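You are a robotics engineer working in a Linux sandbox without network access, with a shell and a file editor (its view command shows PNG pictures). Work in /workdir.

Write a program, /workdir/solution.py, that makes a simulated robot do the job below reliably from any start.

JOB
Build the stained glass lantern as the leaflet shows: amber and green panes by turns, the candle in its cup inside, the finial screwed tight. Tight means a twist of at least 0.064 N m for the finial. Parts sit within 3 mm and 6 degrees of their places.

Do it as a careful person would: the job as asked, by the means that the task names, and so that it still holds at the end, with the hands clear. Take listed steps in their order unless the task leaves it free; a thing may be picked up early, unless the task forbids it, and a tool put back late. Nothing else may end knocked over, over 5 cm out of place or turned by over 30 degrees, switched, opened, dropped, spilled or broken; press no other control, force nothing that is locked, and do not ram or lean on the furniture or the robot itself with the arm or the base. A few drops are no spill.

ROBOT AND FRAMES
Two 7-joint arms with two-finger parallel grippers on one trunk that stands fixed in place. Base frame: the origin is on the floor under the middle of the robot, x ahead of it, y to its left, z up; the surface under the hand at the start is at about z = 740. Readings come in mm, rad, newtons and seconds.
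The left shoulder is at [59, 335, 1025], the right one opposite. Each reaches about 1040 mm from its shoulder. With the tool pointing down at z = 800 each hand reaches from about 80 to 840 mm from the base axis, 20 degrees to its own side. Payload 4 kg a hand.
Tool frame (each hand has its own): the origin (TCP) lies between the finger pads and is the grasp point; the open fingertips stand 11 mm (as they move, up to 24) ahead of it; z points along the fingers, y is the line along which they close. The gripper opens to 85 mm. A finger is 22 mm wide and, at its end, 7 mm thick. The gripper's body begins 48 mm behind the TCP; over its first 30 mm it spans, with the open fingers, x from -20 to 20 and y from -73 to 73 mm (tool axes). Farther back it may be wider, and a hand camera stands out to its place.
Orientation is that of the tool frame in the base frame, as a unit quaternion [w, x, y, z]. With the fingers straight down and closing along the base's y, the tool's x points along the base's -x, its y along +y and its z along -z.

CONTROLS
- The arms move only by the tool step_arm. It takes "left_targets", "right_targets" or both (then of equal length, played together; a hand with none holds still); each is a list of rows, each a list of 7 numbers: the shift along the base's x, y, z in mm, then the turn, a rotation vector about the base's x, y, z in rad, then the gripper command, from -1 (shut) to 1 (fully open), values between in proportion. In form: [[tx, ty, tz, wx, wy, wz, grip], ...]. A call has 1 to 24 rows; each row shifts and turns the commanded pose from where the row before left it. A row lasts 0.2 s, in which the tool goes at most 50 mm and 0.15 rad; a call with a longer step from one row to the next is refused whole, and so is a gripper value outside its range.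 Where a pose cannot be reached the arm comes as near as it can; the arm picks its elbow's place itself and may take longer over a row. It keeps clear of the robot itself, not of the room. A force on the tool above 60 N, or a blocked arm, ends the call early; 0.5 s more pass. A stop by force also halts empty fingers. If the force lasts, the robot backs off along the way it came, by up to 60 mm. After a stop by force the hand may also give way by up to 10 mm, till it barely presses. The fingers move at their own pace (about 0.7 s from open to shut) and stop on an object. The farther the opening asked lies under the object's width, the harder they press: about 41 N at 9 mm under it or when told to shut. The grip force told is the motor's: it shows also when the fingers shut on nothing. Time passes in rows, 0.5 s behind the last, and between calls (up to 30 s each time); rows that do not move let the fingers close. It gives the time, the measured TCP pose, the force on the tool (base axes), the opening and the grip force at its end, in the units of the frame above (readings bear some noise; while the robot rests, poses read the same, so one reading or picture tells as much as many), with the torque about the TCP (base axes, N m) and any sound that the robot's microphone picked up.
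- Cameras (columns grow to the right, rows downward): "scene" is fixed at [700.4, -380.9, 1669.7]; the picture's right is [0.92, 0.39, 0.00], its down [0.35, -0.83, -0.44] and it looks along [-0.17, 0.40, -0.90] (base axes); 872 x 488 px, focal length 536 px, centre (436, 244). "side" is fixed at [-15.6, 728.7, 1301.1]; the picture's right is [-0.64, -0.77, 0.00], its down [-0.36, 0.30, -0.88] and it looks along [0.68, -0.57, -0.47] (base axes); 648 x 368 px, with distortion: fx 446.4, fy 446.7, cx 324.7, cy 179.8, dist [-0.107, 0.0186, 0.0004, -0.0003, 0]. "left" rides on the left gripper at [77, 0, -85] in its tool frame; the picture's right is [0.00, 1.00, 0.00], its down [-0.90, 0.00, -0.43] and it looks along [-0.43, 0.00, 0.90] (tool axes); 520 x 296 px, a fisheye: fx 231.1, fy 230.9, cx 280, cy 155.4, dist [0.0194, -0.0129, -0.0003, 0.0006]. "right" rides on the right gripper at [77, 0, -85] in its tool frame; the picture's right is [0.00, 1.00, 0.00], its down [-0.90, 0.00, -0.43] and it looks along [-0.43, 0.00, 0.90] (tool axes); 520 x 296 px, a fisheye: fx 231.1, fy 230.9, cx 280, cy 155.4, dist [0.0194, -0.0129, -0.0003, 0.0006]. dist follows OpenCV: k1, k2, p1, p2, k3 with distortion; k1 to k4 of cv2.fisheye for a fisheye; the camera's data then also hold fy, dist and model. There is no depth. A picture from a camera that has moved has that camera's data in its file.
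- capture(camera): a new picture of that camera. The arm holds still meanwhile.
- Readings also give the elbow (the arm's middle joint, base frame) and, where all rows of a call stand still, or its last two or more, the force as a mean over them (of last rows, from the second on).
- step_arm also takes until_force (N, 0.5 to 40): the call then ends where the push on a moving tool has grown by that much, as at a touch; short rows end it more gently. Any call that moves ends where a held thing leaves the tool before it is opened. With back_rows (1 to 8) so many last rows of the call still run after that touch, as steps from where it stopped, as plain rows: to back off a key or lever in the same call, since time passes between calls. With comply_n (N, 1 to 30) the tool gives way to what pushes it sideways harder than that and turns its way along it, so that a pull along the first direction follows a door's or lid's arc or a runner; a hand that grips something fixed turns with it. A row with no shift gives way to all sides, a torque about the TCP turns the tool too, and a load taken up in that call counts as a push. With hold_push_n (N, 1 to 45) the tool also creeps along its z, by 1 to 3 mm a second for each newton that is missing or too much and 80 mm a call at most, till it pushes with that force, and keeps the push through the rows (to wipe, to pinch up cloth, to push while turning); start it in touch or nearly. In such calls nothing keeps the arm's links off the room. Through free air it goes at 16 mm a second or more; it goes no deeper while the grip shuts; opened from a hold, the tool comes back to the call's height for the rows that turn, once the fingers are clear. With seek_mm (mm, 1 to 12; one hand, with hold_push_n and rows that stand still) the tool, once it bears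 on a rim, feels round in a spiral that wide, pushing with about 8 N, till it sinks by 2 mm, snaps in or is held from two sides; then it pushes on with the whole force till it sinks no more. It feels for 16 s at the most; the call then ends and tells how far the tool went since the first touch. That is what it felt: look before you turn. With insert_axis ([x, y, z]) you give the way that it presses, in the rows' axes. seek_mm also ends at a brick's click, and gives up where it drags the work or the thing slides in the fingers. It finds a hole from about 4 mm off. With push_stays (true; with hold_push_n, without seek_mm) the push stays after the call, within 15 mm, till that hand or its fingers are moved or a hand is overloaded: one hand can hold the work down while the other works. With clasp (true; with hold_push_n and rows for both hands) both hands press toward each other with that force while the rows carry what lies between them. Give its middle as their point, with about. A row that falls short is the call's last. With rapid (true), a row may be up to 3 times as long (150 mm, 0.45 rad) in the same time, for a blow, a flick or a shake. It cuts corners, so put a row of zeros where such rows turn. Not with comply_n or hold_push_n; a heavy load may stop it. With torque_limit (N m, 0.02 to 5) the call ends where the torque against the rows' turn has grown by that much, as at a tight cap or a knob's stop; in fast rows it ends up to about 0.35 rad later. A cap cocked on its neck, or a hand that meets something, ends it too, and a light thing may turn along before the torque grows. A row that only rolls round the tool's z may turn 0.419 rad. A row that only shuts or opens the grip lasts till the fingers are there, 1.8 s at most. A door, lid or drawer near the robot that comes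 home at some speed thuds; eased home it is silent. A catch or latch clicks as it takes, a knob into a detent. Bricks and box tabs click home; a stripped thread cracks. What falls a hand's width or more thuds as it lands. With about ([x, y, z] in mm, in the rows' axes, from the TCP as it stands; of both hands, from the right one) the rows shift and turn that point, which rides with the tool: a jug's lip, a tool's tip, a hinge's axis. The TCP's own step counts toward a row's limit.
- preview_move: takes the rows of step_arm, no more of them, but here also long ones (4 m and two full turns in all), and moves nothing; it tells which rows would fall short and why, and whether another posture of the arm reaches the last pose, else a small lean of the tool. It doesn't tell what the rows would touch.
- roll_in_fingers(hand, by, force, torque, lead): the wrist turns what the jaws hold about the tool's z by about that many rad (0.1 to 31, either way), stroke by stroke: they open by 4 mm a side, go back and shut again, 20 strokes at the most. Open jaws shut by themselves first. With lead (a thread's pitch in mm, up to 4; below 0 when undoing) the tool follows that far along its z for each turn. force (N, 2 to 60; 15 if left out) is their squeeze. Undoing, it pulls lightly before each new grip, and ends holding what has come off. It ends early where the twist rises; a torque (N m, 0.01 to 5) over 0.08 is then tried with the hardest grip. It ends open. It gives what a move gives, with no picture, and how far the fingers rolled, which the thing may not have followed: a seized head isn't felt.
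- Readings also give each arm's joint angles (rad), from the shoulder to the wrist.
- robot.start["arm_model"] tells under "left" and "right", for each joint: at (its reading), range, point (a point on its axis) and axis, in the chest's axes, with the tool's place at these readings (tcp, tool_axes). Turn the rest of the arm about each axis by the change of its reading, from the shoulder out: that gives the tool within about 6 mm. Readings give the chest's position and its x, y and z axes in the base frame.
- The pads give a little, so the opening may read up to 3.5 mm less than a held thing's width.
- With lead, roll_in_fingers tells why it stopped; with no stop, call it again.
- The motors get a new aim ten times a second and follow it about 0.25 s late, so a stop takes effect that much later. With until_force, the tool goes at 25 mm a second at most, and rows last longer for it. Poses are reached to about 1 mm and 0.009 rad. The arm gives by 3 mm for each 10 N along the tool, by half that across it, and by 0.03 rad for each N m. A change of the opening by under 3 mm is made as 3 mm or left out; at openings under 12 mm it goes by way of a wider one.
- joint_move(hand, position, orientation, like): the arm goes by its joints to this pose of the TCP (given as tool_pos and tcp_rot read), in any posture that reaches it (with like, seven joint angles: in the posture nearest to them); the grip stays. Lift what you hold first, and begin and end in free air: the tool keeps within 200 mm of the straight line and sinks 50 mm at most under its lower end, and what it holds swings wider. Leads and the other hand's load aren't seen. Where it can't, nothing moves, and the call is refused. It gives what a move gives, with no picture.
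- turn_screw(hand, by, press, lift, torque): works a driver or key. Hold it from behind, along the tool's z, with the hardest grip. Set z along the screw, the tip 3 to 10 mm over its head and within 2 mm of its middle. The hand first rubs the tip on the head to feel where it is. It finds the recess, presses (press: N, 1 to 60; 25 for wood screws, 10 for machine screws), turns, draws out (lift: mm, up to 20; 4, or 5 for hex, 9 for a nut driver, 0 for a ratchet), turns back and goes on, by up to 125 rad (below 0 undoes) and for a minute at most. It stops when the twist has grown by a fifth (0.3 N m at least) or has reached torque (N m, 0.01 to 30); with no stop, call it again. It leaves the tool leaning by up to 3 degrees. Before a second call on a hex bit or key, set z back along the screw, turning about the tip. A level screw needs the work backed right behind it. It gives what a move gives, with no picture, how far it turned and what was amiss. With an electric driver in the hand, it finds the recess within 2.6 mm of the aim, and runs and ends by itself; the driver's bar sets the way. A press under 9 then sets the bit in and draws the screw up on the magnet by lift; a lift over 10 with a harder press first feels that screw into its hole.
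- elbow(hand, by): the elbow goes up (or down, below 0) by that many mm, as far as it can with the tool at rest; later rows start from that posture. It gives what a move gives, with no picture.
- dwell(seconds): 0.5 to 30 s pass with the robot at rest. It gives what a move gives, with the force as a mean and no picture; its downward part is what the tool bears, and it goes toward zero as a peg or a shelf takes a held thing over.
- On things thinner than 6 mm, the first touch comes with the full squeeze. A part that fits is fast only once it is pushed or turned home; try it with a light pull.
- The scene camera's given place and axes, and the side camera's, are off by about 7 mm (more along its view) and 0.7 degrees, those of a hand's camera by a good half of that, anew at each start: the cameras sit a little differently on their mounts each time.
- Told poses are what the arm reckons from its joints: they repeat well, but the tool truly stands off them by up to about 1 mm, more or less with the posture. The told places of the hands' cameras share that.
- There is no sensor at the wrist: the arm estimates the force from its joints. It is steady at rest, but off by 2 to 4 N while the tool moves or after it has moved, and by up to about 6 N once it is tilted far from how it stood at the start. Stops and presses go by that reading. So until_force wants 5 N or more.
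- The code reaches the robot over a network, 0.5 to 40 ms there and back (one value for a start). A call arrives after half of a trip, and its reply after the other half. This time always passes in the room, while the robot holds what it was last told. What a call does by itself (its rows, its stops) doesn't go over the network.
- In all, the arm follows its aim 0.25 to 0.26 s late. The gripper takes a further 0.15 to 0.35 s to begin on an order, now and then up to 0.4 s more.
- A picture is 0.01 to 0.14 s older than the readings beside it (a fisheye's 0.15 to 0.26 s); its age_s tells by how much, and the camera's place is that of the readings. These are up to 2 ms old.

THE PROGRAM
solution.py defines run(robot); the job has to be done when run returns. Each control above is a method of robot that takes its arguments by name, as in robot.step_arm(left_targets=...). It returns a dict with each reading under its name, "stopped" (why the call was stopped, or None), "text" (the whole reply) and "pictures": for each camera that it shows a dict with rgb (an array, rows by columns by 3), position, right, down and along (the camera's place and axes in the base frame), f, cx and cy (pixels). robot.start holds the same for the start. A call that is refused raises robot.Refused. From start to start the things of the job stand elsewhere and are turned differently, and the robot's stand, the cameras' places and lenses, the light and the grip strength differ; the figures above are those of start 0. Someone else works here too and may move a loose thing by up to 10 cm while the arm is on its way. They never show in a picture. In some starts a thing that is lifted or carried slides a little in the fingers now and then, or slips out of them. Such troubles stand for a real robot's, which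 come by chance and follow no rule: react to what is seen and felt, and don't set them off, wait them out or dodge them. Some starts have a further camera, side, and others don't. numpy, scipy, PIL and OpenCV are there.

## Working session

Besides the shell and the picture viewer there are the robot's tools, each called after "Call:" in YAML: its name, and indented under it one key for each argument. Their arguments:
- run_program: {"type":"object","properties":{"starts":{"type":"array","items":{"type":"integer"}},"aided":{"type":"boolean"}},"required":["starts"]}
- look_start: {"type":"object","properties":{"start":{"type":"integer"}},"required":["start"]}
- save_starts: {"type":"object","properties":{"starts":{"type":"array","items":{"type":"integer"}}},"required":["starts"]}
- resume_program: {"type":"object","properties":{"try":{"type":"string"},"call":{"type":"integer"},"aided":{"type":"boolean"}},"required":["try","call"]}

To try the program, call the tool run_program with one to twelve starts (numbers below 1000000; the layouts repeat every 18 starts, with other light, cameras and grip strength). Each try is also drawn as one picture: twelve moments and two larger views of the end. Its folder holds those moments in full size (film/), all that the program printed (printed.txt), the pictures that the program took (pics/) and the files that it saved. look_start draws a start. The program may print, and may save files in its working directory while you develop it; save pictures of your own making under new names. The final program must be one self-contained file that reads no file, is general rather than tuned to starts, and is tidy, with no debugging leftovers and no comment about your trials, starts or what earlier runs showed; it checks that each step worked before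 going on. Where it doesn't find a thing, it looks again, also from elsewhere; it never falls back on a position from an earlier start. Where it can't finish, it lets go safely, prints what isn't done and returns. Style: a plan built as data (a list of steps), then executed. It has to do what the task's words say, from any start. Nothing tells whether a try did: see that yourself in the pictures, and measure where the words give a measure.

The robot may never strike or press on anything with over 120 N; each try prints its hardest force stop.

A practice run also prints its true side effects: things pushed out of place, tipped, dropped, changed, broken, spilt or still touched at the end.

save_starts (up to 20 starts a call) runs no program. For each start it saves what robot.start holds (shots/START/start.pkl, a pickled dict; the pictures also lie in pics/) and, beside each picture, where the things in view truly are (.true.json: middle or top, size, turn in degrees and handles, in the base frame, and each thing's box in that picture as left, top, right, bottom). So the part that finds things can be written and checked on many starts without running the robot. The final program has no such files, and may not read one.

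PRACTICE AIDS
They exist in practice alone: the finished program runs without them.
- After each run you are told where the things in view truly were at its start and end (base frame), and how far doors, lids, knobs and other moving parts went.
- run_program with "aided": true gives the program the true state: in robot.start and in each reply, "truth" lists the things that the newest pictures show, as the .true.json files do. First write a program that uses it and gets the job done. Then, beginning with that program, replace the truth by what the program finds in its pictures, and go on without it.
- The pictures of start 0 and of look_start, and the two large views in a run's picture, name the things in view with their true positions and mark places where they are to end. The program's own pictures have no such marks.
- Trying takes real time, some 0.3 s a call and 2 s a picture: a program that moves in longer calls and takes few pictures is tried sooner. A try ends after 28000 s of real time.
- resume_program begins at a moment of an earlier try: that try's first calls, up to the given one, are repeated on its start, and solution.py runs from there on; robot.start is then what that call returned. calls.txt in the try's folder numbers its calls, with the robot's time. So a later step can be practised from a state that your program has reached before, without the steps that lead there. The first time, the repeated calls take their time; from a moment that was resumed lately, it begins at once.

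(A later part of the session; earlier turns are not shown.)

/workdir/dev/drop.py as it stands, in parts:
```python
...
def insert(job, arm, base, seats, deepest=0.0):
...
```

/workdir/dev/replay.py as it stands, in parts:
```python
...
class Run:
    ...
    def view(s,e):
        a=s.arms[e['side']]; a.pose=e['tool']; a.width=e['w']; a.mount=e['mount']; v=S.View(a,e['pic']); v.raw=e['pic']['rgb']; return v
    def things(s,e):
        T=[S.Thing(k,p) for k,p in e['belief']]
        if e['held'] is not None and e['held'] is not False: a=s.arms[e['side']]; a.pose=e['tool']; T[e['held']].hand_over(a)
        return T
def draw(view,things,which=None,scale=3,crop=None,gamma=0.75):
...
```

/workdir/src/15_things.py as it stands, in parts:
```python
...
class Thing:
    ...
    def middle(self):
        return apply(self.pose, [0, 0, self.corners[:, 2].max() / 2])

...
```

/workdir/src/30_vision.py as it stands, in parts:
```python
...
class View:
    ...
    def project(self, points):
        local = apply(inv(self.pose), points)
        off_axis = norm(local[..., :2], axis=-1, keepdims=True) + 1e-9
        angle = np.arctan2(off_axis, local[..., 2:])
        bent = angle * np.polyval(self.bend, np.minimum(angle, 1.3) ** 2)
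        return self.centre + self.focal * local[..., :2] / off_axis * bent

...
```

Call:
run_program:
  starts: [79,81,94,97,99,78]
  aided: true

```text
start 79: the program ran to its end; ended at 979 s after 643 calls; force stops 0; side effects: none; picture: runs/024_start79/film.png
truly, at the start (base frame, mm): lantern frame middle [692.0, 116.0, 797.0], turned 109.0 degrees; candle cup middle [527.0, 135.0, 752.0], turned -14.0 degrees; lantern candle middle [463.0, 159.0, 761.0], turned -173.0 degrees; amber pane middle [556.0, 345.0, 798.0], turned -69.0 degrees; amber pane middle [601.0, 362.0, 798.0], turned -69.0 degrees; amber pane middle [646.0, 379.0, 798.0], turned -69.0 degrees; green pane middle [495.0, -115.0, 798.0], turned -92.0 degrees; green pane middle [543.0, -117.0, 798.0], turned -92.0 degrees; green pane middle [591.0, -119.0, 798.0], turned -92.0 degrees; lantern roof middle [594.0, 573.0, 778.0], turned 150.0 degrees; finial middle [663.0, -76.0, 752.0], turned -47.0 degrees; pane rack middle [541.0, -117.0, 754.0], turned -92.0 degrees; pane rack middle [599.0, 361.0, 754.0], turned -69.0 degrees
truly, at the end (base frame, mm): lantern frame middle [540.0, 29.0, 797.0], turned 123.0 degrees; candle cup middle [539.0, 29.0, 786.0], turned 154.0 degrees; lantern candle middle [538.0, 29.0, 799.0], turned -21.0 degrees; amber pane middle [587.0, 59.0, 804.0], turned -57.0 degrees; amber pane middle [490.0, 54.0, 804.0], turned 63.0 degrees; amber pane middle [543.0, -27.0, 804.0], turned 3.0 degrees; green pane middle [537.0, 85.0, 804.0], turned 3.0 degrees; green pane middle [493.0, -1.0, 804.0], turned -57.0 degrees; green pane middle [589.0, 3.0, 804.0], turned 63.0 degrees; lantern roof middle [540.0, 29.0, 885.0], turned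 4.0 degrees; finial middle [540.0, 29.0, 934.0], turned -150.0 degrees; pane rack middle [599.0, 361.0, 754.0], turned -69.0 degrees; pane rack middle [541.0, -117.0, 754.0], turned -92.0 degrees
[19] fetch_frame | something slipped out of the left hand
[21] fetch_frame | the frame was not seen where it was expected
[45] fit_pane amber 4 | the rack is not found
[50] fit_pane amber 4 | the rack was not seen where it was expected
[60] fit_pane amber 4 | the rack was not seen where it was expected
[66] fit_pane amber 4 | the rack was not seen where it was expected
[79] fit_pane amber 4 | the rack was not seen where it was expected
The lantern is built.

start 81: the program ran to its end; ended at 755 s after 461 calls; force stops 0; side effects: none; picture: runs/024_start81/film.png
truly, at the start (base frame, mm): lantern frame middle [631.0, 52.0, 797.0], turned -115.0 degrees; candle cup middle [398.0, 152.0, 752.0], turned 140.0 degrees; lantern candle middle [436.0, -34.0, 761.0], turned 116.0 degrees; amber pane middle [600.0, 324.0, 798.0], turned -95.0 degrees; amber pane middle [648.0, 319.0, 798.0], turned -95.0 degrees; amber pane middle [696.0, 315.0, 798.0], turned -95.0 degrees; green pane middle [612.0, -187.0, 798.0], turned -117.0 degrees; green pane middle [655.0, -209.0, 798.0], turned -117.0 degrees; green pane middle [698.0, -231.0, 798.0], turned -117.0 degrees; lantern roof middle [610.0, 511.0, 778.0], turned 154.0 degrees; finial middle [630.0, -354.0, 752.0], turned -10.0 degrees; pane rack middle [653.0, -208.0, 754.0], turned -117.0 degrees; pane rack middle [646.0, 319.0, 754.0], turned -95.0 degrees
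truly, at the end (base frame, mm): lantern frame middle [572.0, -5.0, 797.0], turned -121.0 degrees; candle cup middle [572.0, -4.0, 786.0], turned -124.0 degrees; lantern candle middle [572.0, -3.0, 799.0], turned -149.0 degrees; amber pane middle [622.0, 22.0, 804.0], turned -61.0 degrees; amber pane middle [525.0, 24.0, 804.0], turned -121.0 degrees; amber pane middle [571.0, -61.0, 804.0], turned 179.0 degrees; green pane middle [573.0, 51.0, 804.0], turned -1.0 degrees; green pane middle [523.0, -32.0, 804.0], turned 119.0 degrees; green pane middle [620.0, -33.0, 804.0], turned -121.0 degrees; lantern roof middle [573.0, -5.0, 885.0], turned -1.0 degrees; finial middle [573.0, -5.0, 934.0], turned -122.0 degrees; pane rack middle [653.0, -208.0, 754.0], turned -117.0 degrees; pane rack middle [646.0, 319.0, 754.0], turned -95.0 degrees
[22] fit_pane amber 0 | something slipped out of the left hand
The lantern is built.

start 94: the program ran to its end; ended at 524 s after 582 calls; force stops 3, the hardest at 73 N; side effects: none; picture: runs/024_start94/film.png
truly, at the start (base frame, mm): lantern frame middle [604.0, 61.0, 797.0], turned 105.0 degrees; candle cup middle [420.0, 265.0, 752.0], turned -128.0 degrees; lantern candle middle [416.0, 123.0, 761.0], turned -51.0 degrees; amber pane middle [608.0, 382.0, 798.0], turned -116.0 degrees; amber pane middle [651.0, 361.0, 798.0], turned -116.0 degrees; amber pane middle [694.0, 340.0, 798.0], turned -116.0 degrees; green pane middle [477.0, -117.0, 798.0], turned -77.0 degrees; green pane middle [524.0, -106.0, 798.0], turned -77.0 degrees; green pane middle [570.0, -95.0, 798.0], turned -77.0 degrees; lantern roof middle [629.0, 555.0, 778.0], turned -79.0 degrees; finial middle [341.0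, -203.0, 752.0], turned 147.0 degrees; pane rack middle [522.0, -106.0, 754.0], turned -77.0 degrees; pane rack middle [650.0, 362.0, 754.0], turned -116.0 degrees
truly, at the end (base frame, mm): lantern frame middle [529.0, 54.0, 797.0], turned 113.0 degrees; candle cup middle [530.0, 53.0, 786.0], turned 25.0 degrees; lantern candle middle [529.0, 53.0, 799.0], turned 96.0 degrees; amber pane middle [580.0, 76.0, 804.0], turned 113.0 degrees; amber pane middle [484.0, 87.0, 804.0], turned 54.0 degrees; amber pane middle [523.0, -1.0, 804.0], turned 173.0 degrees; green pane middle [536.0, 109.0, 804.0], turned 173.0 degrees; green pane middle [477.0, 32.0, 804.0], turned -67.0 degrees; green pane middle [573.0, 20.0, 804.0], turned 54.0 degrees; lantern roof middle [529.0, 54.0, 885.0], turned 113.0 degrees; finial middle [341.0, -203.0, 752.0], turned 147.0 degrees; pane rack middle [522.0, -107.0, 754.0], turned -76.0 degrees
[14] fit_round candle 37.0 | the fingers missed the candle
[16] fit_round candle 37.0 | the candle was not seen where it was expected
[30] fit_pane amber 0 | something slipped out of the left hand
[39] fit_pane amber 2 | the rack was not seen where it was expected
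[57] fit_pane green 5 | something slipped out of the right hand
[70] screw_finial | the left hand did not get to its goal (stopped in row 5 (left hand): the arm was blocked (hand on the other arm); the commanded pose is now the measured one)
[71] screw_finial | the left hand did not get to its goal (stopped in row 3 (right hand): the force on the tool passed its limit at 70 N (the readings are from after the stop) (hand on the other arm); the commanded pose is now the measured one)
[71] recover | the left hand did not get to its goal (stopped in row 2 (left hand): the arm was blocked (hand on the other arm); the commanded pose is now the measured one)
[72] screw_finial | the left hand did not get to its goal (stopped in row 5 (right hand): the force on the tool passed its limit at 66 N (the readings are from after the stop) (hand on the other arm); the commanded pose is now the measured one)
[73] screw_finial | the left hand did not get to its goal (stopped in row 2 (right hand): the force on the tool passed its limit at 73 N (the readings are from after the stop) (hand on the other arm); the commanded pose is now the measured one)
[73] recover | the left hand did not get to its goal (out of reach)
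[73] screw_finial | no hand can get at the finial
[73] recover | the left hand did not get to its goal (out of reach)
[73] screw_finial | no hand can get at the finial
[73] recover | the left hand did not get to its goal (out of reach)
[73] screw_finial | no hand can get at the finial
[73] recover | the left hand did not get to its goal (out of reach)
[73] screw_finial | no hand can get at the finial
[73] recover | the left hand did not get to its goal (out of reach)
[73] screw_finial | no hand can get at the finial
[73] recover | the left hand did not get to its goal (out of reach)
[73] clear_hands | the left hand did not get to its goal (out of reach)
Not done: screw the finial tight; take the hands away

start 97: the program ran to its end; ended at 727 s after 447 calls; force stops 0; side effects: none; picture: runs/024_start97/film.png
truly, at the start (base frame, mm): lantern frame middle [692.0, 116.0, 797.0], turned 109.0 degrees; candle cup middle [527.0, 135.0, 752.0], turned -14.0 degrees; lantern candle middle [463.0, 159.0, 761.0], turned -173.0 degrees; amber pane middle [556.0, 345.0, 798.0], turned -69.0 degrees; amber pane middle [601.0, 362.0, 798.0], turned -69.0 degrees; amber pane middle [646.0, 379.0, 798.0], turned -69.0 degrees; green pane middle [495.0, -115.0, 798.0], turned -92.0 degrees; green pane middle [543.0, -117.0, 798.0], turned -92.0 degrees; green pane middle [591.0, -119.0, 798.0], turned -92.0 degrees; lantern roof middle [594.0, 573.0, 778.0], turned 150.0 degrees; finial middle [663.0, -76.0, 752.0], turned -47.0 degrees; pane rack middle [599.0, 361.0, 754.0], turned -69.0 degrees; pane rack middle [541.0, -117.0, 754.0], turned -92.0 degrees
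truly, at the end (base frame, mm): lantern frame middle [544.0, 34.0, 797.0], turned 125.0 degrees; candle cup middle [544.0, 34.0, 786.0], turned 144.0 degrees; lantern candle middle [543.0, 34.0, 799.0], turned 2.0 degrees; amber pane middle [591.0, 66.0, 804.0], turned -55.0 degrees; amber pane middle [495.0, 58.0, 804.0], turned 64.0 degrees; amber pane middle [549.0, -21.0, 804.0], turned 5.0 degrees; green pane middle [540.0, 90.0, 804.0], turned 4.0 degrees; green pane middle [498.0, 3.0, 804.0], turned -55.0 degrees; green pane middle [595.0, 11.0, 804.0], turned -115.0 degrees; lantern roof middle [544.0, 34.0, 885.0], turned 5.0 degrees; finial middle [544.0, 34.0, 934.0], turned 176.0 degrees; pane rack middle [599.0, 361.0, 754.0], turned -69.0 degrees; pane rack middle [541.0, -117.0, 754.0], turned -92.0 degrees
The lantern is built.

start 99: the program ran to its end; ended at 732 s after 445 calls; force stops 0; side effects: none; picture: runs/024_start99/film.png
truly, at the start (base frame, mm): lantern frame middle [631.0, 52.0, 797.0], turned -115.0 degrees; candle cup middle [398.0, 152.0, 752.0], turned 140.0 degrees; lantern candle middle [436.0, -34.0, 761.0], turned 116.0 degrees; amber pane middle [600.0, 324.0, 798.0], turned -95.0 degrees; amber pane middle [648.0, 319.0, 798.0], turned -95.0 degrees; amber pane middle [696.0, 315.0, 798.0], turned -95.0 degrees; green pane middle [612.0, -187.0, 798.0], turned -117.0 degrees; green pane middle [655.0, -209.0, 798.0], turned -117.0 degrees; green pane middle [698.0, -231.0, 798.0], turned -117.0 degrees; lantern roof middle [610.0, 511.0, 778.0], turned 154.0 degrees; finial middle [630.0, -354.0, 752.0], turned -10.0 degrees; pane rack middle [653.0, -208.0, 754.0], turned -117.0 degrees
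truly, at the end (base frame, mm): lantern frame middle [568.0, -5.0, 797.0], turned -120.0 degrees; candle cup middle [567.0, -6.0, 786.0], turned -119.0 degrees; lantern candle middle [567.0, -6.0, 799.0], turned -140.0 degrees; amber pane middle [616.0, 23.0, 804.0], turned 120.0 degrees; amber pane middle [520.0, 23.0, 804.0], turned -120.0 degrees; amber pane middle [568.0, -61.0, 804.0], turned 180.0 degrees; green pane middle [568.0, 51.0, 804.0], turned 0.0 degrees; green pane middle [520.0, -34.0, 804.0], turned 120.0 degrees; green pane middle [616.0, -33.0, 804.0], turned -120.0 degrees; lantern roof middle [568.0, -5.0, 885.0], turned 2.0 degrees; finial middle [568.0, -5.0, 934.0], turned 158.0 degrees; pane rack middle [653.0, -208.0, 754.0], turned -117.0 degrees; pane rack middle [646.0, 319.0, 754.0], turned -95.0 degrees
The lantern is built.

start 78: the program ran to its end; ended at 547 s after 413 calls; force stops 0; side effects: none; picture: runs/024_start78/film.png
truly, at the start (base frame, mm): lantern frame middle [628.0, 48.0, 797.0], turned -71.0 degrees; candle cup middle [445.0, 167.0, 752.0], turned 46.0 degrees; lantern candle middle [431.0, 0.0, 761.0], turned -62.0 degrees; amber pane middle [579.0, 219.0, 798.0], turned -76.0 degrees; amber pane middle [626.0, 231.0, 798.0], turned -76.0 degrees; amber pane middle [672.0, 243.0, 798.0], turned -76.0 degrees; green pane middle [605.0, -201.0, 798.0], turned -96.0 degrees; green pane middle [653.0, -206.0, 798.0], turned -96.0 degrees; green pane middle [701.0, -211.0, 798.0], turned -96.0 degrees; lantern roof middle [625.0, 384.0, 778.0], turned -88.0 degrees; finial middle [383.0, -220.0, 752.0], turned 38.0 degrees; pane rack middle [651.0, -206.0, 754.0], turned -96.0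 degrees; pane rack middle [624.0, 231.0, 754.0], turned -76.0 degrees
truly, at the end (base frame, mm): lantern frame middle [553.0, 19.0, 797.0], turned -52.0 degrees; candle cup middle [553.0, 20.0, 786.0], turned -144.0 degrees; lantern candle middle [552.0, 19.0, 799.0], turned 117.0 degrees; amber pane middle [597.0, 54.0, 804.0], turned -52.0 degrees; amber pane middle [500.0, 40.0, 804.0], turned 68.0 degrees; amber pane middle [561.0, -36.0, 804.0], turned 8.0 degrees; green pane middle [545.0, 74.0, 804.0], turned 8.0 degrees; green pane middle [509.0, -16.0, 804.0], turned -52.0 degrees; green pane middle [721.0, -47.0, 768.0], turned -97.0 degrees; lantern roof middle [625.0, 384.0, 778.0], turned -88.0 degrees; finial middle [383.0, -220.0, 752.0], turned 38.0 degrees; pane rack middle [651.0, -206.0, 754.0], turned -96.0 degrees
[46] fit_pane green 5 | something slipped out of the right hand
[58] recover | the green pane is not found
[68] fit_pane green 5 | the green pane was not seen where it was expected
[68] fit_pane green 5 | no hand can get at the green pane
[68] fit_pane green 5 | no hand can get at the green pane
[68] fit_pane green 5 | no hand can get at the green pane
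[68] fit_pane green 5 | no hand can get at the green pane
[68] fit_pane green 5 | no hand can get at the green pane
[68] fit_pane green 5 | no hand can get at the green pane
[68] fit_pane green 5 | no hand can get at the green pane
Not done: slide green pane 3 into the frame; put the roof on; screw the finial tight; take the hands away
```

```bash
cd /workdir; for f in runs/024_*/notes.txt; do echo $f $(tail -1 $f) $(grep -c "   elbow" $f); done; sed -n '/^\[32\]/,/^\[52\]/p' runs/024_start79/notes.txt | cut -c1-170; sed -n '/^\[45\]/,/^\[68\]/p' runs/024_start78/notes.txt | cut -c1-170 | grep -v "fit frame\|in_seat\|in_slot F"
```

```text
runs/024_start78/notes.txt WORST elbow [-472.0, 1, 'tuck_elbow<park<make_way<travel'] 6
runs/024_start79/notes.txt WORST elbow [-359.8, 1, 'tuck_elbow<park<make_way<travel'] 10
runs/024_start81/notes.txt WORST elbow [-466.8, 1, 'move<park<make_way<travel'] 5
runs/024_start94/notes.txt WORST elbow [-343.0, 24, 'move<park<make_way<travel'] 5
runs/024_start97/notes.txt WORST elbow [-338.1, 364, 'move<park<make_way<stand_up'] 7
runs/024_start99/notes.txt WORST elbow [-413.9, 1, 'move<park<make_way<travel'] 8
[32] t=234 call=196 left views_of<confirm<fit_pane w=64.8 [491.7, 54.4, 906.4]
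   fit frame on_table OK [0.64] moved [-0.5, -0.1, 0.0] err [0.2, -0.8, 0.5] tilt 0/0.0
   fit amber in_seat OK [0.58, 0.58, 0.59] moved [0.0, -0.2, 0.1] err [0.3, -0.5, 0.1] tilt 0/0.1
== fit_pane amber 4 t 233.6
[33] t=238 call=201 left grasp<take<pick<fit_pane w=72.0 [644.2, 377.8, 904.7]
   fit rack on_table FAIL [0.23] moved [0.0, 0.0, 0.0] err [1.0, 0.4, 0.0] tilt 0/0.0
[34] t=239 call=203 left views_of<find<locate<locate w=72.0 [644.2, 377.8, 904.6]
   fit rack on_table FAIL [0.36, 0.33, 0.11, 0.08, 0.0] moved [0.0, 0.0, 0.0] err [1.0, 0.4, 0.0] tilt 0/0.0
[35] t=244 call=206 left look_from<views_of<find<locate w=72.0 [561.3, 358.9, 999.8]
   fit rack on_table FAIL [0.32, 0.29, 0.07, 0.11, 0.25] moved [0.0, 0.0, 0.0] err [1.0, 0.4, 0.0] tilt 0/0.0
[36] t=250 call=209 left look_from<views_of<find<locate w=72.0 [558.8, 359.2, 999.6]
   fit rack on_table FAIL [0.35, 0.32, 0.25, 0.07, 0.13] moved [0.0, 0.0, 0.0] err [1.0, 0.4, 0.0] tilt 0/0.0
[37] t=253 call=212 left look_from<views_of<find<locate w=72.0 [560.3, 359.3, 999.8]
   fit rack on_table FAIL [0.43, 0.12, 0.3, 0.33, 0.16] moved [0.0, 0.0, 0.0] err [1.0, 0.4, 0.0] tilt 0/0.0
[38] t=260 call=216 right look_from<find<locate<locate w=85.2 [560.0, -100.0, 1039.9]
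   fit rack on_table FAIL [0.43, 0.41, 0.09, 0.3, 0.15] moved [0.0, 0.0, 0.0] err [1.0, 0.4, 0.0] tilt 0/0.0
[39] t=265 call=221 right look_from<find<locate<locate w=85.2 [560.1, -330.4, 1040.2]
   fit rack on_table FAIL [0.43, 0.41, 0.09, 0.31, 0.3] moved [0.0, 0.0, 0.0] err [1.0, 0.4, 0.0] tilt 0/0.0
[40] t=270 call=226 right look_from<find<locate<locate w=85.2 [419.9, -330.5, 959.7]
   fit rack on_table FAIL [0.43, 0.41, 0.09, 0.25, 0.31] moved [0.0, 0.0, 0.0] err [1.0, 0.4, 0.0] tilt 0/0.0
[41] t=277 call=232 right look_from<find<locate<locate w=85.2 [519.9, -200.8, 939.5]
   fit rack on_table FAIL [0.43, 0.41, 0.09, 0.31, 0.22] moved [0.0, 0.0, 0.0] err [1.0, 0.4, 0.0] tilt 0/0.0
[42] t=284 call=237 left look_from<find<locate<locate w=72.0 [560.5, 120.3, 1039.0]
   fit rack on_table FAIL [0.48, 0.45, 0.11, 0.4, 0.31] moved [0.0, 0.0, 0.0] err [1.0, 0.4, 0.0] tilt 0/0.0
[43] t=289 call=240 left look_from<find<locate<locate w=72.0 [579.3, 450.7, 1041.0]
   fit rack on_table FAIL [0.47, 0.43, 0.09, 0.3, 0.13] moved [0.0, 0.0, 0.0] err [1.0, 0.4, 0.0] tilt 0/0.0
[44] t=294 call=243 left look_from<find<locate<locate w=72.0 [420.3, 399.3, 959.9]
   fit rack on_table FAIL [0.5, 0.36, 0.09, 0.14, 0.24] moved [0.0, 0.0, 0.0] err [1.0, 0.4, 0.0] tilt 0/0.0
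[45] t=301 call=246 left look_from<find<locate<locate w=72.0 [519.9, 250.0, 940.1]
   fit rack on_table FAIL [0.53, 0.36, 0.27, 0.33, 0.09] moved [0.0, 0.0, 0.0] err [1.0, 0.4, 0.0] tilt 0/0.0
SETBACK the rack is not found
== recover t 300.6
== fit_pane amber 4 t 303.6
[46] t=308 call=253 left grasp<take<pick<fit_pane w=72.0 [643.8, 378.8, 904.3]
   fit rack on_table FAIL [0.33] moved [0.0, 0.0, 0.0] err [1.0, 0.4, 0.0] tilt 0/0.0
[47] t=309 call=255 left views_of<find<locate<locate w=72.0 [643.7, 378.8, 904.2]
   fit rack on_table FAIL [0.5, 0.29, 0.12, 0.09, 0.23] moved [0.0, 0.0, 0.0] err [1.0, 0.4, 0.0] tilt 0/0.0
[48] t=314 call=258 left look_from<views_of<find<locate w=72.0 [560.5, 359.3, 999.2]
   fit rack on_table FAIL [0.49, 0.47, 0.09, 0.13, 0.27] moved [0.0, 0.0, 0.0] err [1.0, 0.4, 0.0] tilt 0/0.0
[49] t=320 call=261 left look_from<views_of<find<locate w=72.0 [560.2, 359.4, 998.9]
   fit rack on_table FAIL [0.54, 0.15, 0.31, 0.17, 0.09] moved [0.0, 0.0, 0.0] err [1.0, 0.4, 0.0] tilt 0/0.0
[50] t=324 call=264 left look_from<views_of<find<locate w=72.0 [560.8, 359.3, 1000.0]
   fit rack on_table OK [0.57, 0.11, 0.24, 0.36, 0.15] moved [-0.1, -0.3, -0.0] err [0.9, 0.1, 0.0] tilt 0/0.0
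SETBACK the rack was not seen where it was expected
== recover t 323.5
== fit_pane amber 4 t 325.4
[51] t=328 call=271 left grasp<take<pick<fit_pane w=72.0 [644.2, 379.0, 904.4]
   fit rack on_table FAIL [0.19] moved [0.0, 0.0, 0.0] err [0.9, 0.1, 0.0] tilt 0/0.0
[52] t=329 call=273 left views_of<find<locate<locate w=72.0 [644.2, 379.0, 904.4]
[45] t=321 call=281 right grasp<take<pick<fit_pane w=72.2 [697.9, -211.2, 903.8]
   fit rack on_table OK [0.92] moved [-0.2, -0.0, -0.0] err [-0.8, 0.3, -0.0] tilt 0/0.0
   fit green in_slot OK [0.93, 0.94, 0.93] moved [-0.2, -0.0, -0.0] err [-0.6, -0.3, -0.1] tilt 2/2.0
[46] t=327 call=287 right grasp<take<pick<fit_pane w=55.9 [700.6, -211.9, 850.1]
   fit green in_slot OK [0.91, 0.92, 0.92] moved [-0.1, -0.3, -0.0] err [-0.7, -0.0, -0.1] tilt 2/1.9
SETBACK something slipped out of the right hand
== recover t 329.5
[47] t=334 call=296 right views_of<find<track_down<recover w=68.1 [702.1, -212.4, 1011.6]
[48] t=339 call=301 right look_from<views_of<find<track_down w=68.1 [645.6, -222.5, 1000.3]
[49] t=348 call=308 right look_from<views_of<find<track_down w=68.1 [645.6, -222.2, 1000.2]
[50] t=352 call=313 right look_from<views_of<find<track_down w=68.1 [645.8, -222.7, 1000.5]
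   fit green on_table FAIL [0.57, 0.57, 0.52, 0.54, 0.38] moved [0.0, 0.0, 0.0] err [-21.7, -165.2, 22.0] tilt 90/0.0
   fit green anyhow FAIL [0.18, 0.51, 0.55, 0.56] moved [0.0, 0.0, 0.0] err [-21.7, -165.2, 22.0] tilt 90/0.0
[51] t=360 call=316 right look_from<find<track_down<recover w=68.1 [560.3, -100.1, 1039.2]
   fit green on_table FAIL [0.56, 0.54, 0.37, 0.36, 0.5] moved [0.0, 0.0, 0.0] err [-21.7, -165.2, 22.0] tilt 90/0.0
   fit green anyhow FAIL [0.17, 0.44, 0.47, 0.48] moved [0.0, 0.0, 0.0] err [-21.7, -165.2, 22.0] tilt 90/0.0
[52] t=369 call=321 right look_from<find<track_down<recover w=68.1 [560.3, -330.3, 1040.0]
   fit green on_table FAIL [0.56, 0.54, 0.37, 0.36, 0.5] moved [0.0, 0.0, 0.0] err [-21.7, -165.2, 22.0] tilt 90/0.0
   fit green anyhow FAIL [0.17, 0.45, 0.47, 0.43] moved [0.0, 0.0, 0.0] err [-21.7, -165.2, 22.0] tilt 90/0.0
[53] t=378 call=326 right look_from<find<track_down<recover w=68.1 [420.9, -330.0, 960.0]
   fit green on_table FAIL [0.53, 0.51, 0.46, 0.46, 0.5] moved [0.0, 0.0, 0.0] err [-21.7, -165.2, 22.0] tilt 90/0.0
   fit green anyhow FAIL [0.17, 0.48, 0.46, 0.46] moved [0.0, 0.0, 0.0] err [-21.7, -165.2, 22.0] tilt 90/0.0
[54] t=390 call=332 right look_from<find<track_down<recover w=68.1 [520.7, -200.6, 940.2]
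   fit green on_table FAIL [0.39, 0.38, 0.53, 0.51, 0.46] moved [0.0, 0.0, 0.0] err [-21.7, -165.2, 22.0] tilt 90/0.0
   fit green anyhow FAIL [0.13, 0.46, 0.49, 0.45] moved [0.0, 0.0, 0.0] err [-21.7, -165.2, 22.0] tilt 90/0.0
[55] t=401 call=337 left look_from<find<track_down<recover w=64.0 [560.0, 120.0, 1040.1]
   fit green on_table FAIL [0.42, 0.44, 0.42, 0.53, 0.52] moved [0.0, 0.0, 0.0] err [-21.7, -165.2, 22.0] tilt 90/0.0
   fit green anyhow FAIL [0.12, 0.62, 0.62, 0.54] moved [0.0, 0.0, 0.0] err [-21.7, -165.2, 22.0] tilt 90/0.0
[56] t=411 call=340 left look_from<find<track_down<recover w=64.0 [580.3, 450.1, 1040.5]
   fit green on_table FAIL [0.42, 0.44, 0.42, 0.53, 0.52] moved [0.0, 0.0, 0.0] err [-21.7, -165.2, 22.0] tilt 90/0.0
   fit green anyhow FAIL [0.12, 0.62, 0.62, 0.54] moved [0.0, 0.0, 0.0] err [-21.7, -165.2, 22.0] tilt 90/0.0
[57] t=422 call=343 left look_from<find<track_down<recover w=64.0 [419.4, 400.5, 959.8]
   fit green on_table FAIL [0.42, 0.44, 0.42, 0.53, 0.53] moved [0.0, 0.0, 0.0] err [-21.7, -165.2, 22.0] tilt 90/0.0
   fit green anyhow FAIL [0.12, 0.57, 0.44, 0.56] moved [0.0, 0.0, 0.0] err [-21.7, -165.2, 22.0] tilt 90/0.0
[58] t=434 call=346 left look_from<find<track_down<recover w=64.0 [521.0, 251.2, 939.1]
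   fit green on_table FAIL [0.42, 0.44, 0.42, 0.53, 0.53] moved [0.0, 0.0, 0.0] err [-21.7, -165.2, 22.0] tilt 90/0.0
   fit green anyhow FAIL [0.12, 0.63, 0.54, 0.49] moved [0.0, 0.0, 0.0] err [-21.7, -165.2, 22.0] tilt 90/0.0
SETBACK the green pane is not found
== fit_pane green 5 t 433.8
[59] t=450 call=354 right grasp<take<pick<fit_pane w=72.2 [701.6, -212.7, 904.8]
   fit rack on_table OK [0.98] moved [-0.2, 0.3, 0.0] err [-1.0, 0.5, -0.0] tilt 0/0.0
[60] t=451 call=356 right views_of<find<track_down<locate w=72.2 [701.6, -212.7, 904.7]
[61] t=455 call=360 right look_from<views_of<find<track_down w=72.2 [645.6, -221.2, 999.6]
[62] t=463 call=367 right look_from<views_of<find<track_down w=72.2 [645.9, -221.6, 999.9]
[63] t=468 call=372 right look_from<views_of<find<track_down w=72.2 [646.0, -221.8, 999.5]
   fit green on_table FAIL [0.53, 0.5, 0.45, 0.43, 0.34] moved [0.0, 0.0, 0.0] err [-21.9, -164.7, 22.0] tilt 90/0.0
   fit green anyhow FAIL [0.11, 0.4, 0.36, 0.48] moved [0.0, 0.0, 0.0] err [-21.9, -164.7, 22.0] tilt 90/0.0
[64] t=475 call=375 right look_from<find<track_down<locate w=72.2 [560.4, -99.4, 1040.7]
   fit green on_table FAIL [0.53, 0.5, 0.44, 0.42, 0.44] moved [0.0, 0.0, 0.0] err [-21.9, -164.7, 22.0] tilt 90/0.0
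   fit green anyhow FAIL [0.12, 0.51, 0.52, 0.51] moved [0.0, 0.0, 0.0] err [-21.9, -164.7, 22.0] tilt 90/0.0
[65] t=484 call=380 right look_from<find<track_down<locate w=72.2 [560.7, -330.0, 1039.0]
   fit green on_table FAIL [0.53, 0.5, 0.44, 0.42, 0.44] moved [0.0, 0.0, 0.0] err [-21.9, -164.7, 22.0] tilt 90/0.0
   fit green anyhow FAIL [0.12, 0.45, 0.54, 0.6] moved [0.0, 0.0, 0.0] err [-21.9, -164.7, 22.0] tilt 90/0.0
[66] t=493 call=385 right look_from<find<track_down<locate w=72.2 [419.9, -329.8, 959.6]
   fit green on_table FAIL [0.52, 0.51, 0.37, 0.37, 0.36] moved [0.0, 0.0, 0.0] err [-21.9, -164.7, 22.0] tilt 90/0.0
   fit green anyhow FAIL [0.15, 0.44, 0.53, 0.56] moved [0.0, 0.0, 0.0] err [-21.9, -164.7, 22.0] tilt 90/0.0
[67] t=505 call=391 right look_from<find<track_down<locate w=72.2 [519.6, -199.8, 939.7]
   fit green on_table FAIL [0.36, 0.36, 0.53, 0.52, 0.39] moved [0.0, 0.0, 0.0] err [-21.9, -164.7, 22.0] tilt 90/0.0
   fit green anyhow FAIL [0.12, 0.47, 0.54, 0.56] moved [0.0, 0.0, 0.0] err [-21.9, -164.7, 22.0] tilt 90/0.0
[68] t=517 call=396 left look_from<find<track_down<locate w=64.0 [559.9, 120.3, 1040.3]
```

View /workdir/runs/024_start94/film.png

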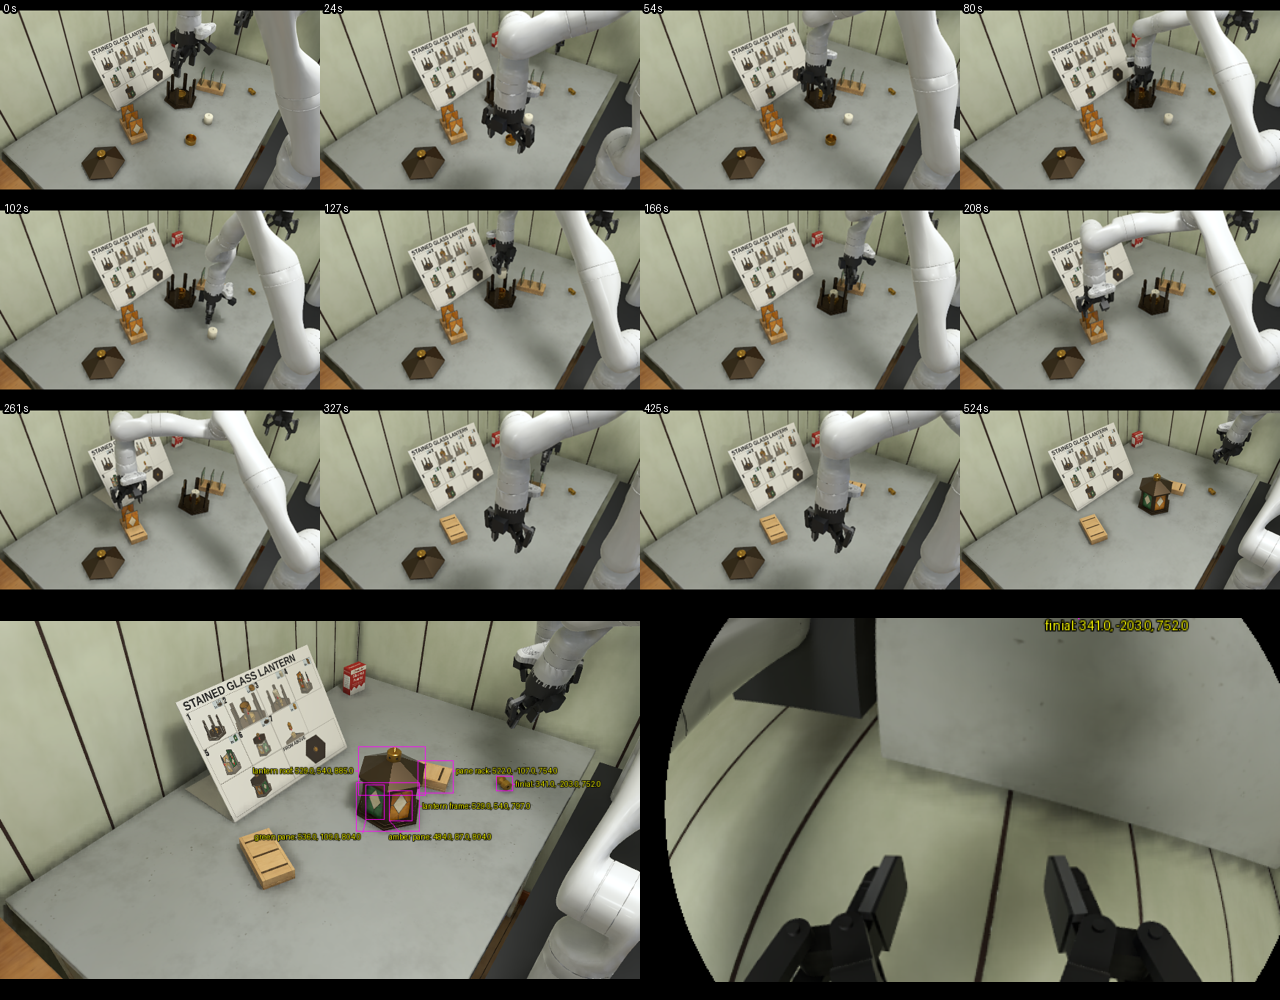

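```bash
cd /workdir; python - <<'E'
import sys; sys.path.insert(0,'dev')
from replay import *
R=Run('runs/024_start79'); rows=[]
ims=[]
for i in (33,35):
    e=R.L[i]; v=R.view(e); T=R.things(e); rack=min((t for t in T if t.kind=='rack'),key=lambda t:abs(t.middle[1]-361))
    a=draw(v,T,[rack],scale=1.25,gamma=1)
    pal=np.array([[128,128,128],[60,30,0],[255,200,0],[200,150,100],[255,100,0],[0,200,0],[255,255,200],[255,255,255],[0,0,255]],np.float32)
    b=cv2.resize((v.odds@pal).astype(np.uint8),a.shape[1::-1])
    ims.append(np.hstack([a,b]))
    f=v.balance if 0 else None
R=Run('runs/024_start78'); t=[]
for i in (47,48,49,50):
    e=R.L[i]; v=R.view(e); c=v.project(np.array([721,-47,768.])); x0=int(np.clip(c[0]-65,0,390)); y0=int(np.clip(c[1]-65,0,166))
    t.append(draw(v,[],[],scale=2.5,crop=(x0,y0,x0+130,y0+130)))
ims.append(np.hstack(t))
cv2.imwrite('tmp/a.png',np.vstack(ims)[...,::-1])
E
```

```text
(no output)
```

View /workdir/tmp/a.png

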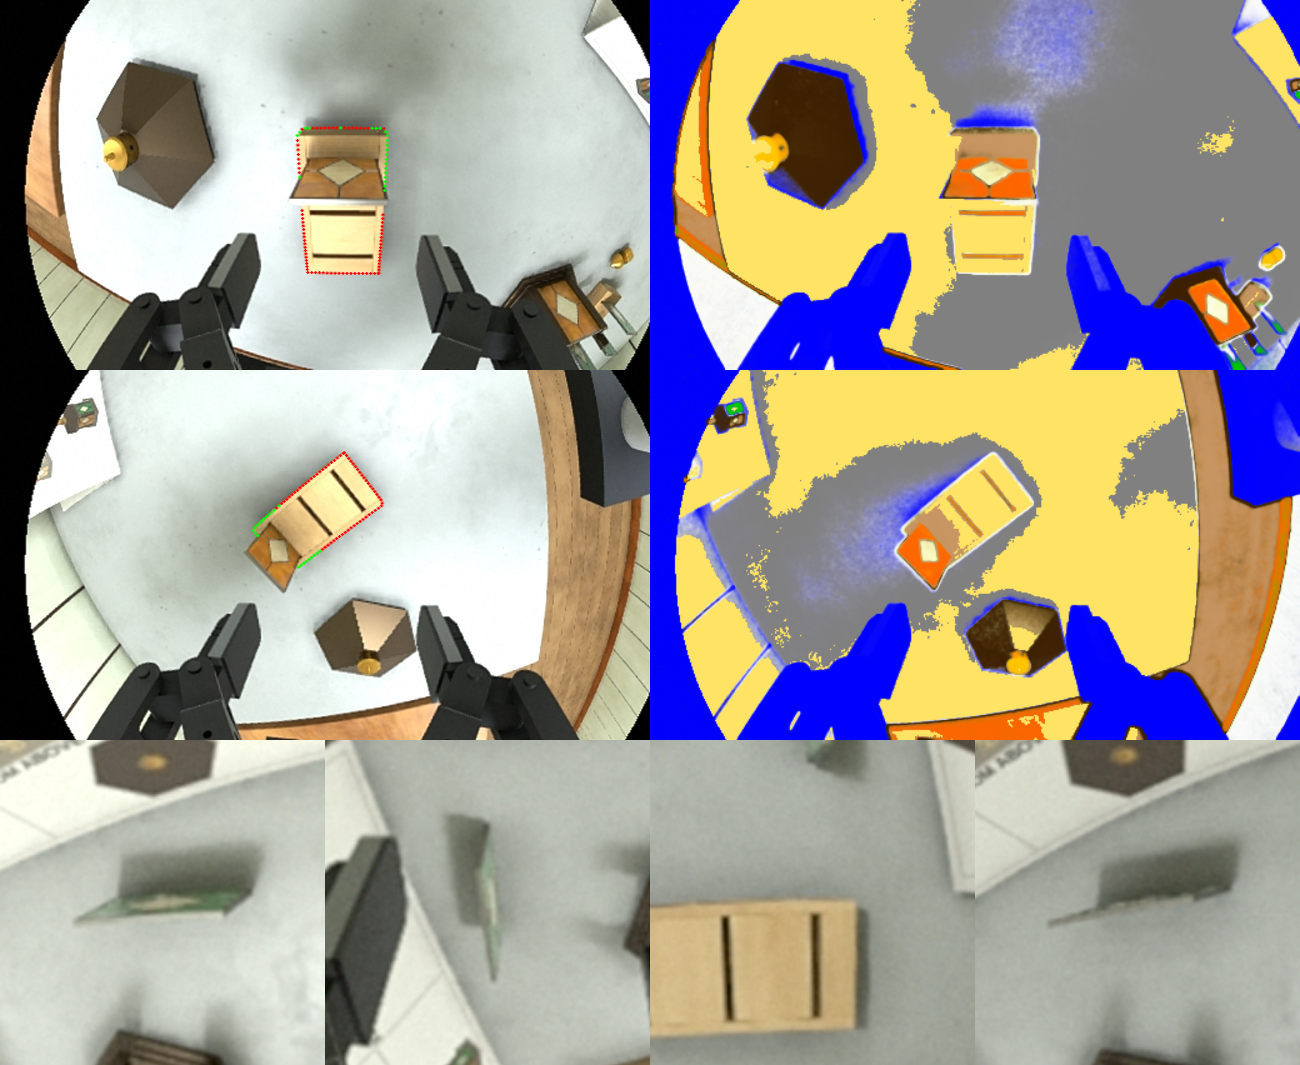

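Call:
save_starts:
  starts: [1000,1001,1002,1003,1004,1005,1006,1007,1008,1009,1010,1011,1012,1013,1014,1015,1016,1017,1018,1019]

```text
shots/1000: start.pkl, pics/000_scene.true.json, pics/000_right.true.json, pics/000_left.true.json, pics/000_side.true.json
shots/1001: start.pkl, pics/000_scene.true.json, pics/000_right.true.json, pics/000_left.true.json, pics/000_side.true.json
shots/1002: start.pkl, pics/000_scene.true.json, pics/000_right.true.json, pics/000_left.true.json, pics/000_side.true.json
shots/1003: start.pkl, pics/000_scene.true.json, pics/000_right.true.json, pics/000_left.true.json, pics/000_side.true.json
shots/1004: start.pkl, pics/000_scene.true.json, pics/000_right.true.json, pics/000_left.true.json, pics/000_side.true.json
shots/1005: start.pkl, pics/000_scene.true.json, pics/000_right.true.json, pics/000_left.true.json, pics/000_side.true.json
shots/1006: start.pkl, pics/000_scene.true.json, pics/000_right.true.json, pics/000_left.true.json, pics/000_side.true.json
shots/1007: start.pkl, pics/000_scene.true.json, pics/000_right.true.json, pics/000_left.true.json, pics/000_side.true.json
shots/1008: start.pkl, pics/000_scene.true.json, pics/000_right.true.json, pics/000_left.true.json, pics/000_side.true.json
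shots/1009: start.pkl, pics/000_scene.true.json, pics/000_right.true.json, pics/000_left.true.json, pics/000_side.true.json
shots/1010: start.pkl, pics/000_scene.true.json, pics/000_right.true.json, pics/000_left.true.json, pics/000_side.true.json
shots/1011: start.pkl, pics/000_scene.true.json, pics/000_right.true.json, pics/000_left.true.json, pics/000_side.true.json
shots/1012: start.pkl, pics/000_scene.true.json, pics/000_right.true.json, pics/000_left.true.json, pics/000_side.true.json
shots/1013: start.pkl, pics/000_scene.true.json, pics/000_right.true.json, pics/000_left.true.json, pics/000_side.true.json
shots/1014: start.pkl, pics/000_scene.true.json, pics/000_right.true.json, pics/000_left.true.json, pics/000_side.true.json
shots/1015: start.pkl, pics/000_scene.true.json, pics/000_right.true.json, pics/000_left.true.json, pics/000_side.true.json
shots/1016: start.pkl, pics/000_scene.true.json, pics/000_right.true.json, pics/000_left.true.json, pics/000_side.true.json
shots/1017: start.pkl, pics/000_scene.true.json, pics/000_right.true.json, pics/000_left.true.json, pics/000_side.true.json
shots/1018: start.pkl, pics/000_scene.true.json, pics/000_right.true.json, pics/000_left.true.json, pics/000_side.true.json
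shots/1019: start.pkl, pics/000_scene.true.json, pics/000_right.true.json, pics/000_left.true.json, pics/000_side.true.json
```

Call:
save_starts:
  starts: [1020,1021,1022,1023,1024,1025,1026,1027,1028,1029,1030,1031,1032,1033,1034,1035,1036,1037,1038,1039]

```text
shots/1020: start.pkl, pics/000_scene.true.json, pics/000_right.true.json, pics/000_left.true.json, pics/000_side.true.json
shots/1021: start.pkl, pics/000_scene.true.json, pics/000_right.true.json, pics/000_left.true.json, pics/000_side.true.json
shots/1022: start.pkl, pics/000_scene.true.json, pics/000_right.true.json, pics/000_left.true.json, pics/000_side.true.json
shots/1023: start.pkl, pics/000_scene.true.json, pics/000_right.true.json, pics/000_left.true.json, pics/000_side.true.json
shots/1024: start.pkl, pics/000_scene.true.json, pics/000_right.true.json, pics/000_left.true.json, pics/000_side.true.json
shots/1025: start.pkl, pics/000_scene.true.json, pics/000_right.true.json, pics/000_left.true.json, pics/000_side.true.json
shots/1026: start.pkl, pics/000_scene.true.json, pics/000_right.true.json, pics/000_left.true.json, pics/000_side.true.json
shots/1027: start.pkl, pics/000_scene.true.json, pics/000_right.true.json, pics/000_left.true.json, pics/000_side.true.json
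shots/1028: start.pkl, pics/000_scene.true.json, pics/000_right.true.json, pics/000_left.true.json, pics/000_side.true.json
shots/1029: start.pkl, pics/000_scene.true.json, pics/000_right.true.json, pics/000_left.true.json, pics/000_side.true.json
shots/1030: start.pkl, pics/000_scene.true.json, pics/000_right.true.json, pics/000_left.true.json, pics/000_side.true.json
shots/1031: start.pkl, pics/000_scene.true.json, pics/000_right.true.json, pics/000_left.true.json, pics/000_side.true.json
shots/1032: start.pkl, pics/000_scene.true.json, pics/000_right.true.json, pics/000_left.true.json, pics/000_side.true.json
shots/1033: start.pkl, pics/000_scene.true.json, pics/000_right.true.json, pics/000_left.true.json, pics/000_side.true.json
shots/1034: start.pkl, pics/000_scene.true.json, pics/000_right.true.json, pics/000_left.true.json, pics/000_side.true.json
shots/1035: start.pkl, pics/000_scene.true.json, pics/000_right.true.json, pics/000_left.true.json, pics/000_side.true.json
shots/1036: start.pkl, pics/000_scene.true.json, pics/000_right.true.json, pics/000_left.true.json, pics/000_side.true.json
shots/1037: start.pkl, pics/000_scene.true.json, pics/000_right.true.json, pics/000_left.true.json, pics/000_side.true.json
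shots/1038: start.pkl, pics/000_scene.true.json, pics/000_right.true.json, pics/000_left.true.json, pics/000_side.true.json
shots/1039: start.pkl, pics/000_scene.true.json, pics/000_right.true.json, pics/000_left.true.json, pics/000_side.true.json
```

Call:
save_starts:
  starts: [1040,1041,1042,1043,1044,1045,1046,1047,1048,1049,1050,1051,1052,1053,1054,1055,1056,1057,1058,1059]

```text
shots/1040: start.pkl, pics/000_scene.true.json, pics/000_right.true.json, pics/000_left.true.json, pics/000_side.true.json
shots/1041: start.pkl, pics/000_scene.true.json, pics/000_right.true.json, pics/000_left.true.json, pics/000_side.true.json
shots/1042: start.pkl, pics/000_scene.true.json, pics/000_right.true.json, pics/000_left.true.json, pics/000_side.true.json
shots/1043: start.pkl, pics/000_scene.true.json, pics/000_right.true.json, pics/000_left.true.json, pics/000_side.true.json
shots/1044: start.pkl, pics/000_scene.true.json, pics/000_right.true.json, pics/000_left.true.json, pics/000_side.true.json
shots/1045: start.pkl, pics/000_scene.true.json, pics/000_right.true.json, pics/000_left.true.json, pics/000_side.true.json
shots/1046: start.pkl, pics/000_scene.true.json, pics/000_right.true.json, pics/000_left.true.json, pics/000_side.true.json
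shots/1047: start.pkl, pics/000_scene.true.json, pics/000_right.true.json, pics/000_left.true.json, pics/000_side.true.json
shots/1048: start.pkl, pics/000_scene.true.json, pics/000_right.true.json, pics/000_left.true.json, pics/000_side.true.json
shots/1049: start.pkl, pics/000_scene.true.json, pics/000_right.true.json, pics/000_left.true.json, pics/000_side.true.json
shots/1050: start.pkl, pics/000_scene.true.json, pics/000_right.true.json, pics/000_left.true.json, pics/000_side.true.json
shots/1051: start.pkl, pics/000_scene.true.json, pics/000_right.true.json, pics/000_left.true.json, pics/000_side.true.json
shots/1052: start.pkl, pics/000_scene.true.json, pics/000_right.true.json, pics/000_left.true.json, pics/000_side.true.json
shots/1053: start.pkl, pics/000_scene.true.json, pics/000_right.true.json, pics/000_left.true.json, pics/000_side.true.json
shots/1054: start.pkl, pics/000_scene.true.json, pics/000_right.true.json, pics/000_left.true.json, pics/000_side.true.json
shots/1055: start.pkl, pics/000_scene.true.json, pics/000_right.true.json, pics/000_left.true.json, pics/000_side.true.json
shots/1056: start.pkl, pics/000_scene.true.json, pics/000_right.true.json, pics/000_left.true.json, pics/000_side.true.json
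shots/1057: start.pkl, pics/000_scene.true.json, pics/000_right.true.json, pics/000_left.true.json, pics/000_side.true.json
shots/1058: start.pkl, pics/000_scene.true.json, pics/000_right.true.json, pics/000_left.true.json, pics/000_side.true.json
shots/1059: start.pkl, pics/000_scene.true.json, pics/000_right.true.json, pics/000_left.true.json, pics/000_side.true.json
```

Call:
save_starts:
  starts: [1060,1061,1062,1063,1064,1065,1066,1067,1068,1069,1070,1071,1072,1073,1074,1075,1076,1077,1078,79]

```text
shots/1060: start.pkl, pics/000_scene.true.json, pics/000_right.true.json, pics/000_left.true.json, pics/000_side.true.json
shots/1061: start.pkl, pics/000_scene.true.json, pics/000_right.true.json, pics/000_left.true.json, pics/000_side.true.json
shots/1062: start.pkl, pics/000_scene.true.json, pics/000_right.true.json, pics/000_left.true.json, pics/000_side.true.json
shots/1063: start.pkl, pics/000_scene.true.json, pics/000_right.true.json, pics/000_left.true.json, pics/000_side.true.json
shots/1064: start.pkl, pics/000_scene.true.json, pics/000_right.true.json, pics/000_left.true.json, pics/000_side.true.json
shots/1065: start.pkl, pics/000_scene.true.json, pics/000_right.true.json, pics/000_left.true.json, pics/000_side.true.json
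shots/1066: start.pkl, pics/000_scene.true.json, pics/000_right.true.json, pics/000_left.true.json, pics/000_side.true.json
shots/1067: start.pkl, pics/000_scene.true.json, pics/000_right.true.json, pics/000_left.true.json, pics/000_side.true.json
shots/1068: start.pkl, pics/000_scene.true.json, pics/000_right.true.json, pics/000_left.true.json, pics/000_side.true.json
shots/1069: start.pkl, pics/000_scene.true.json, pics/000_right.true.json, pics/000_left.true.json, pics/000_side.true.json
shots/1070: start.pkl, pics/000_scene.true.json, pics/000_right.true.json, pics/000_left.true.json, pics/000_side.true.json
shots/1071: start.pkl, pics/000_scene.true.json, pics/000_right.true.json, pics/000_left.true.json, pics/000_side.true.json
shots/1072: start.pkl, pics/000_scene.true.json, pics/000_right.true.json, pics/000_left.true.json, pics/000_side.true.json
shots/1073: start.pkl, pics/000_scene.true.json, pics/000_right.true.json, pics/000_left.true.json, pics/000_side.true.json
shots/1074: start.pkl, pics/000_scene.true.json, pics/000_right.true.json, pics/000_left.true.json, pics/000_side.true.json
shots/1075: start.pkl, pics/000_scene.true.json, pics/000_right.true.json, pics/000_left.true.json, pics/000_side.true.json
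shots/1076: start.pkl, pics/000_scene.true.json, pics/000_right.true.json, pics/000_left.true.json, pics/000_side.true.json
shots/1077: start.pkl, pics/000_scene.true.json, pics/000_right.true.json, pics/000_left.true.json, pics/000_side.true.json
shots/1078: start.pkl, pics/000_scene.true.json, pics/000_right.true.json, pics/000_left.true.json, pics/000_side.true.json
shots/79: start.pkl, pics/000_scene.true.json, pics/000_right.true.json, pics/000_left.true.json, pics/000_side.true.json
```

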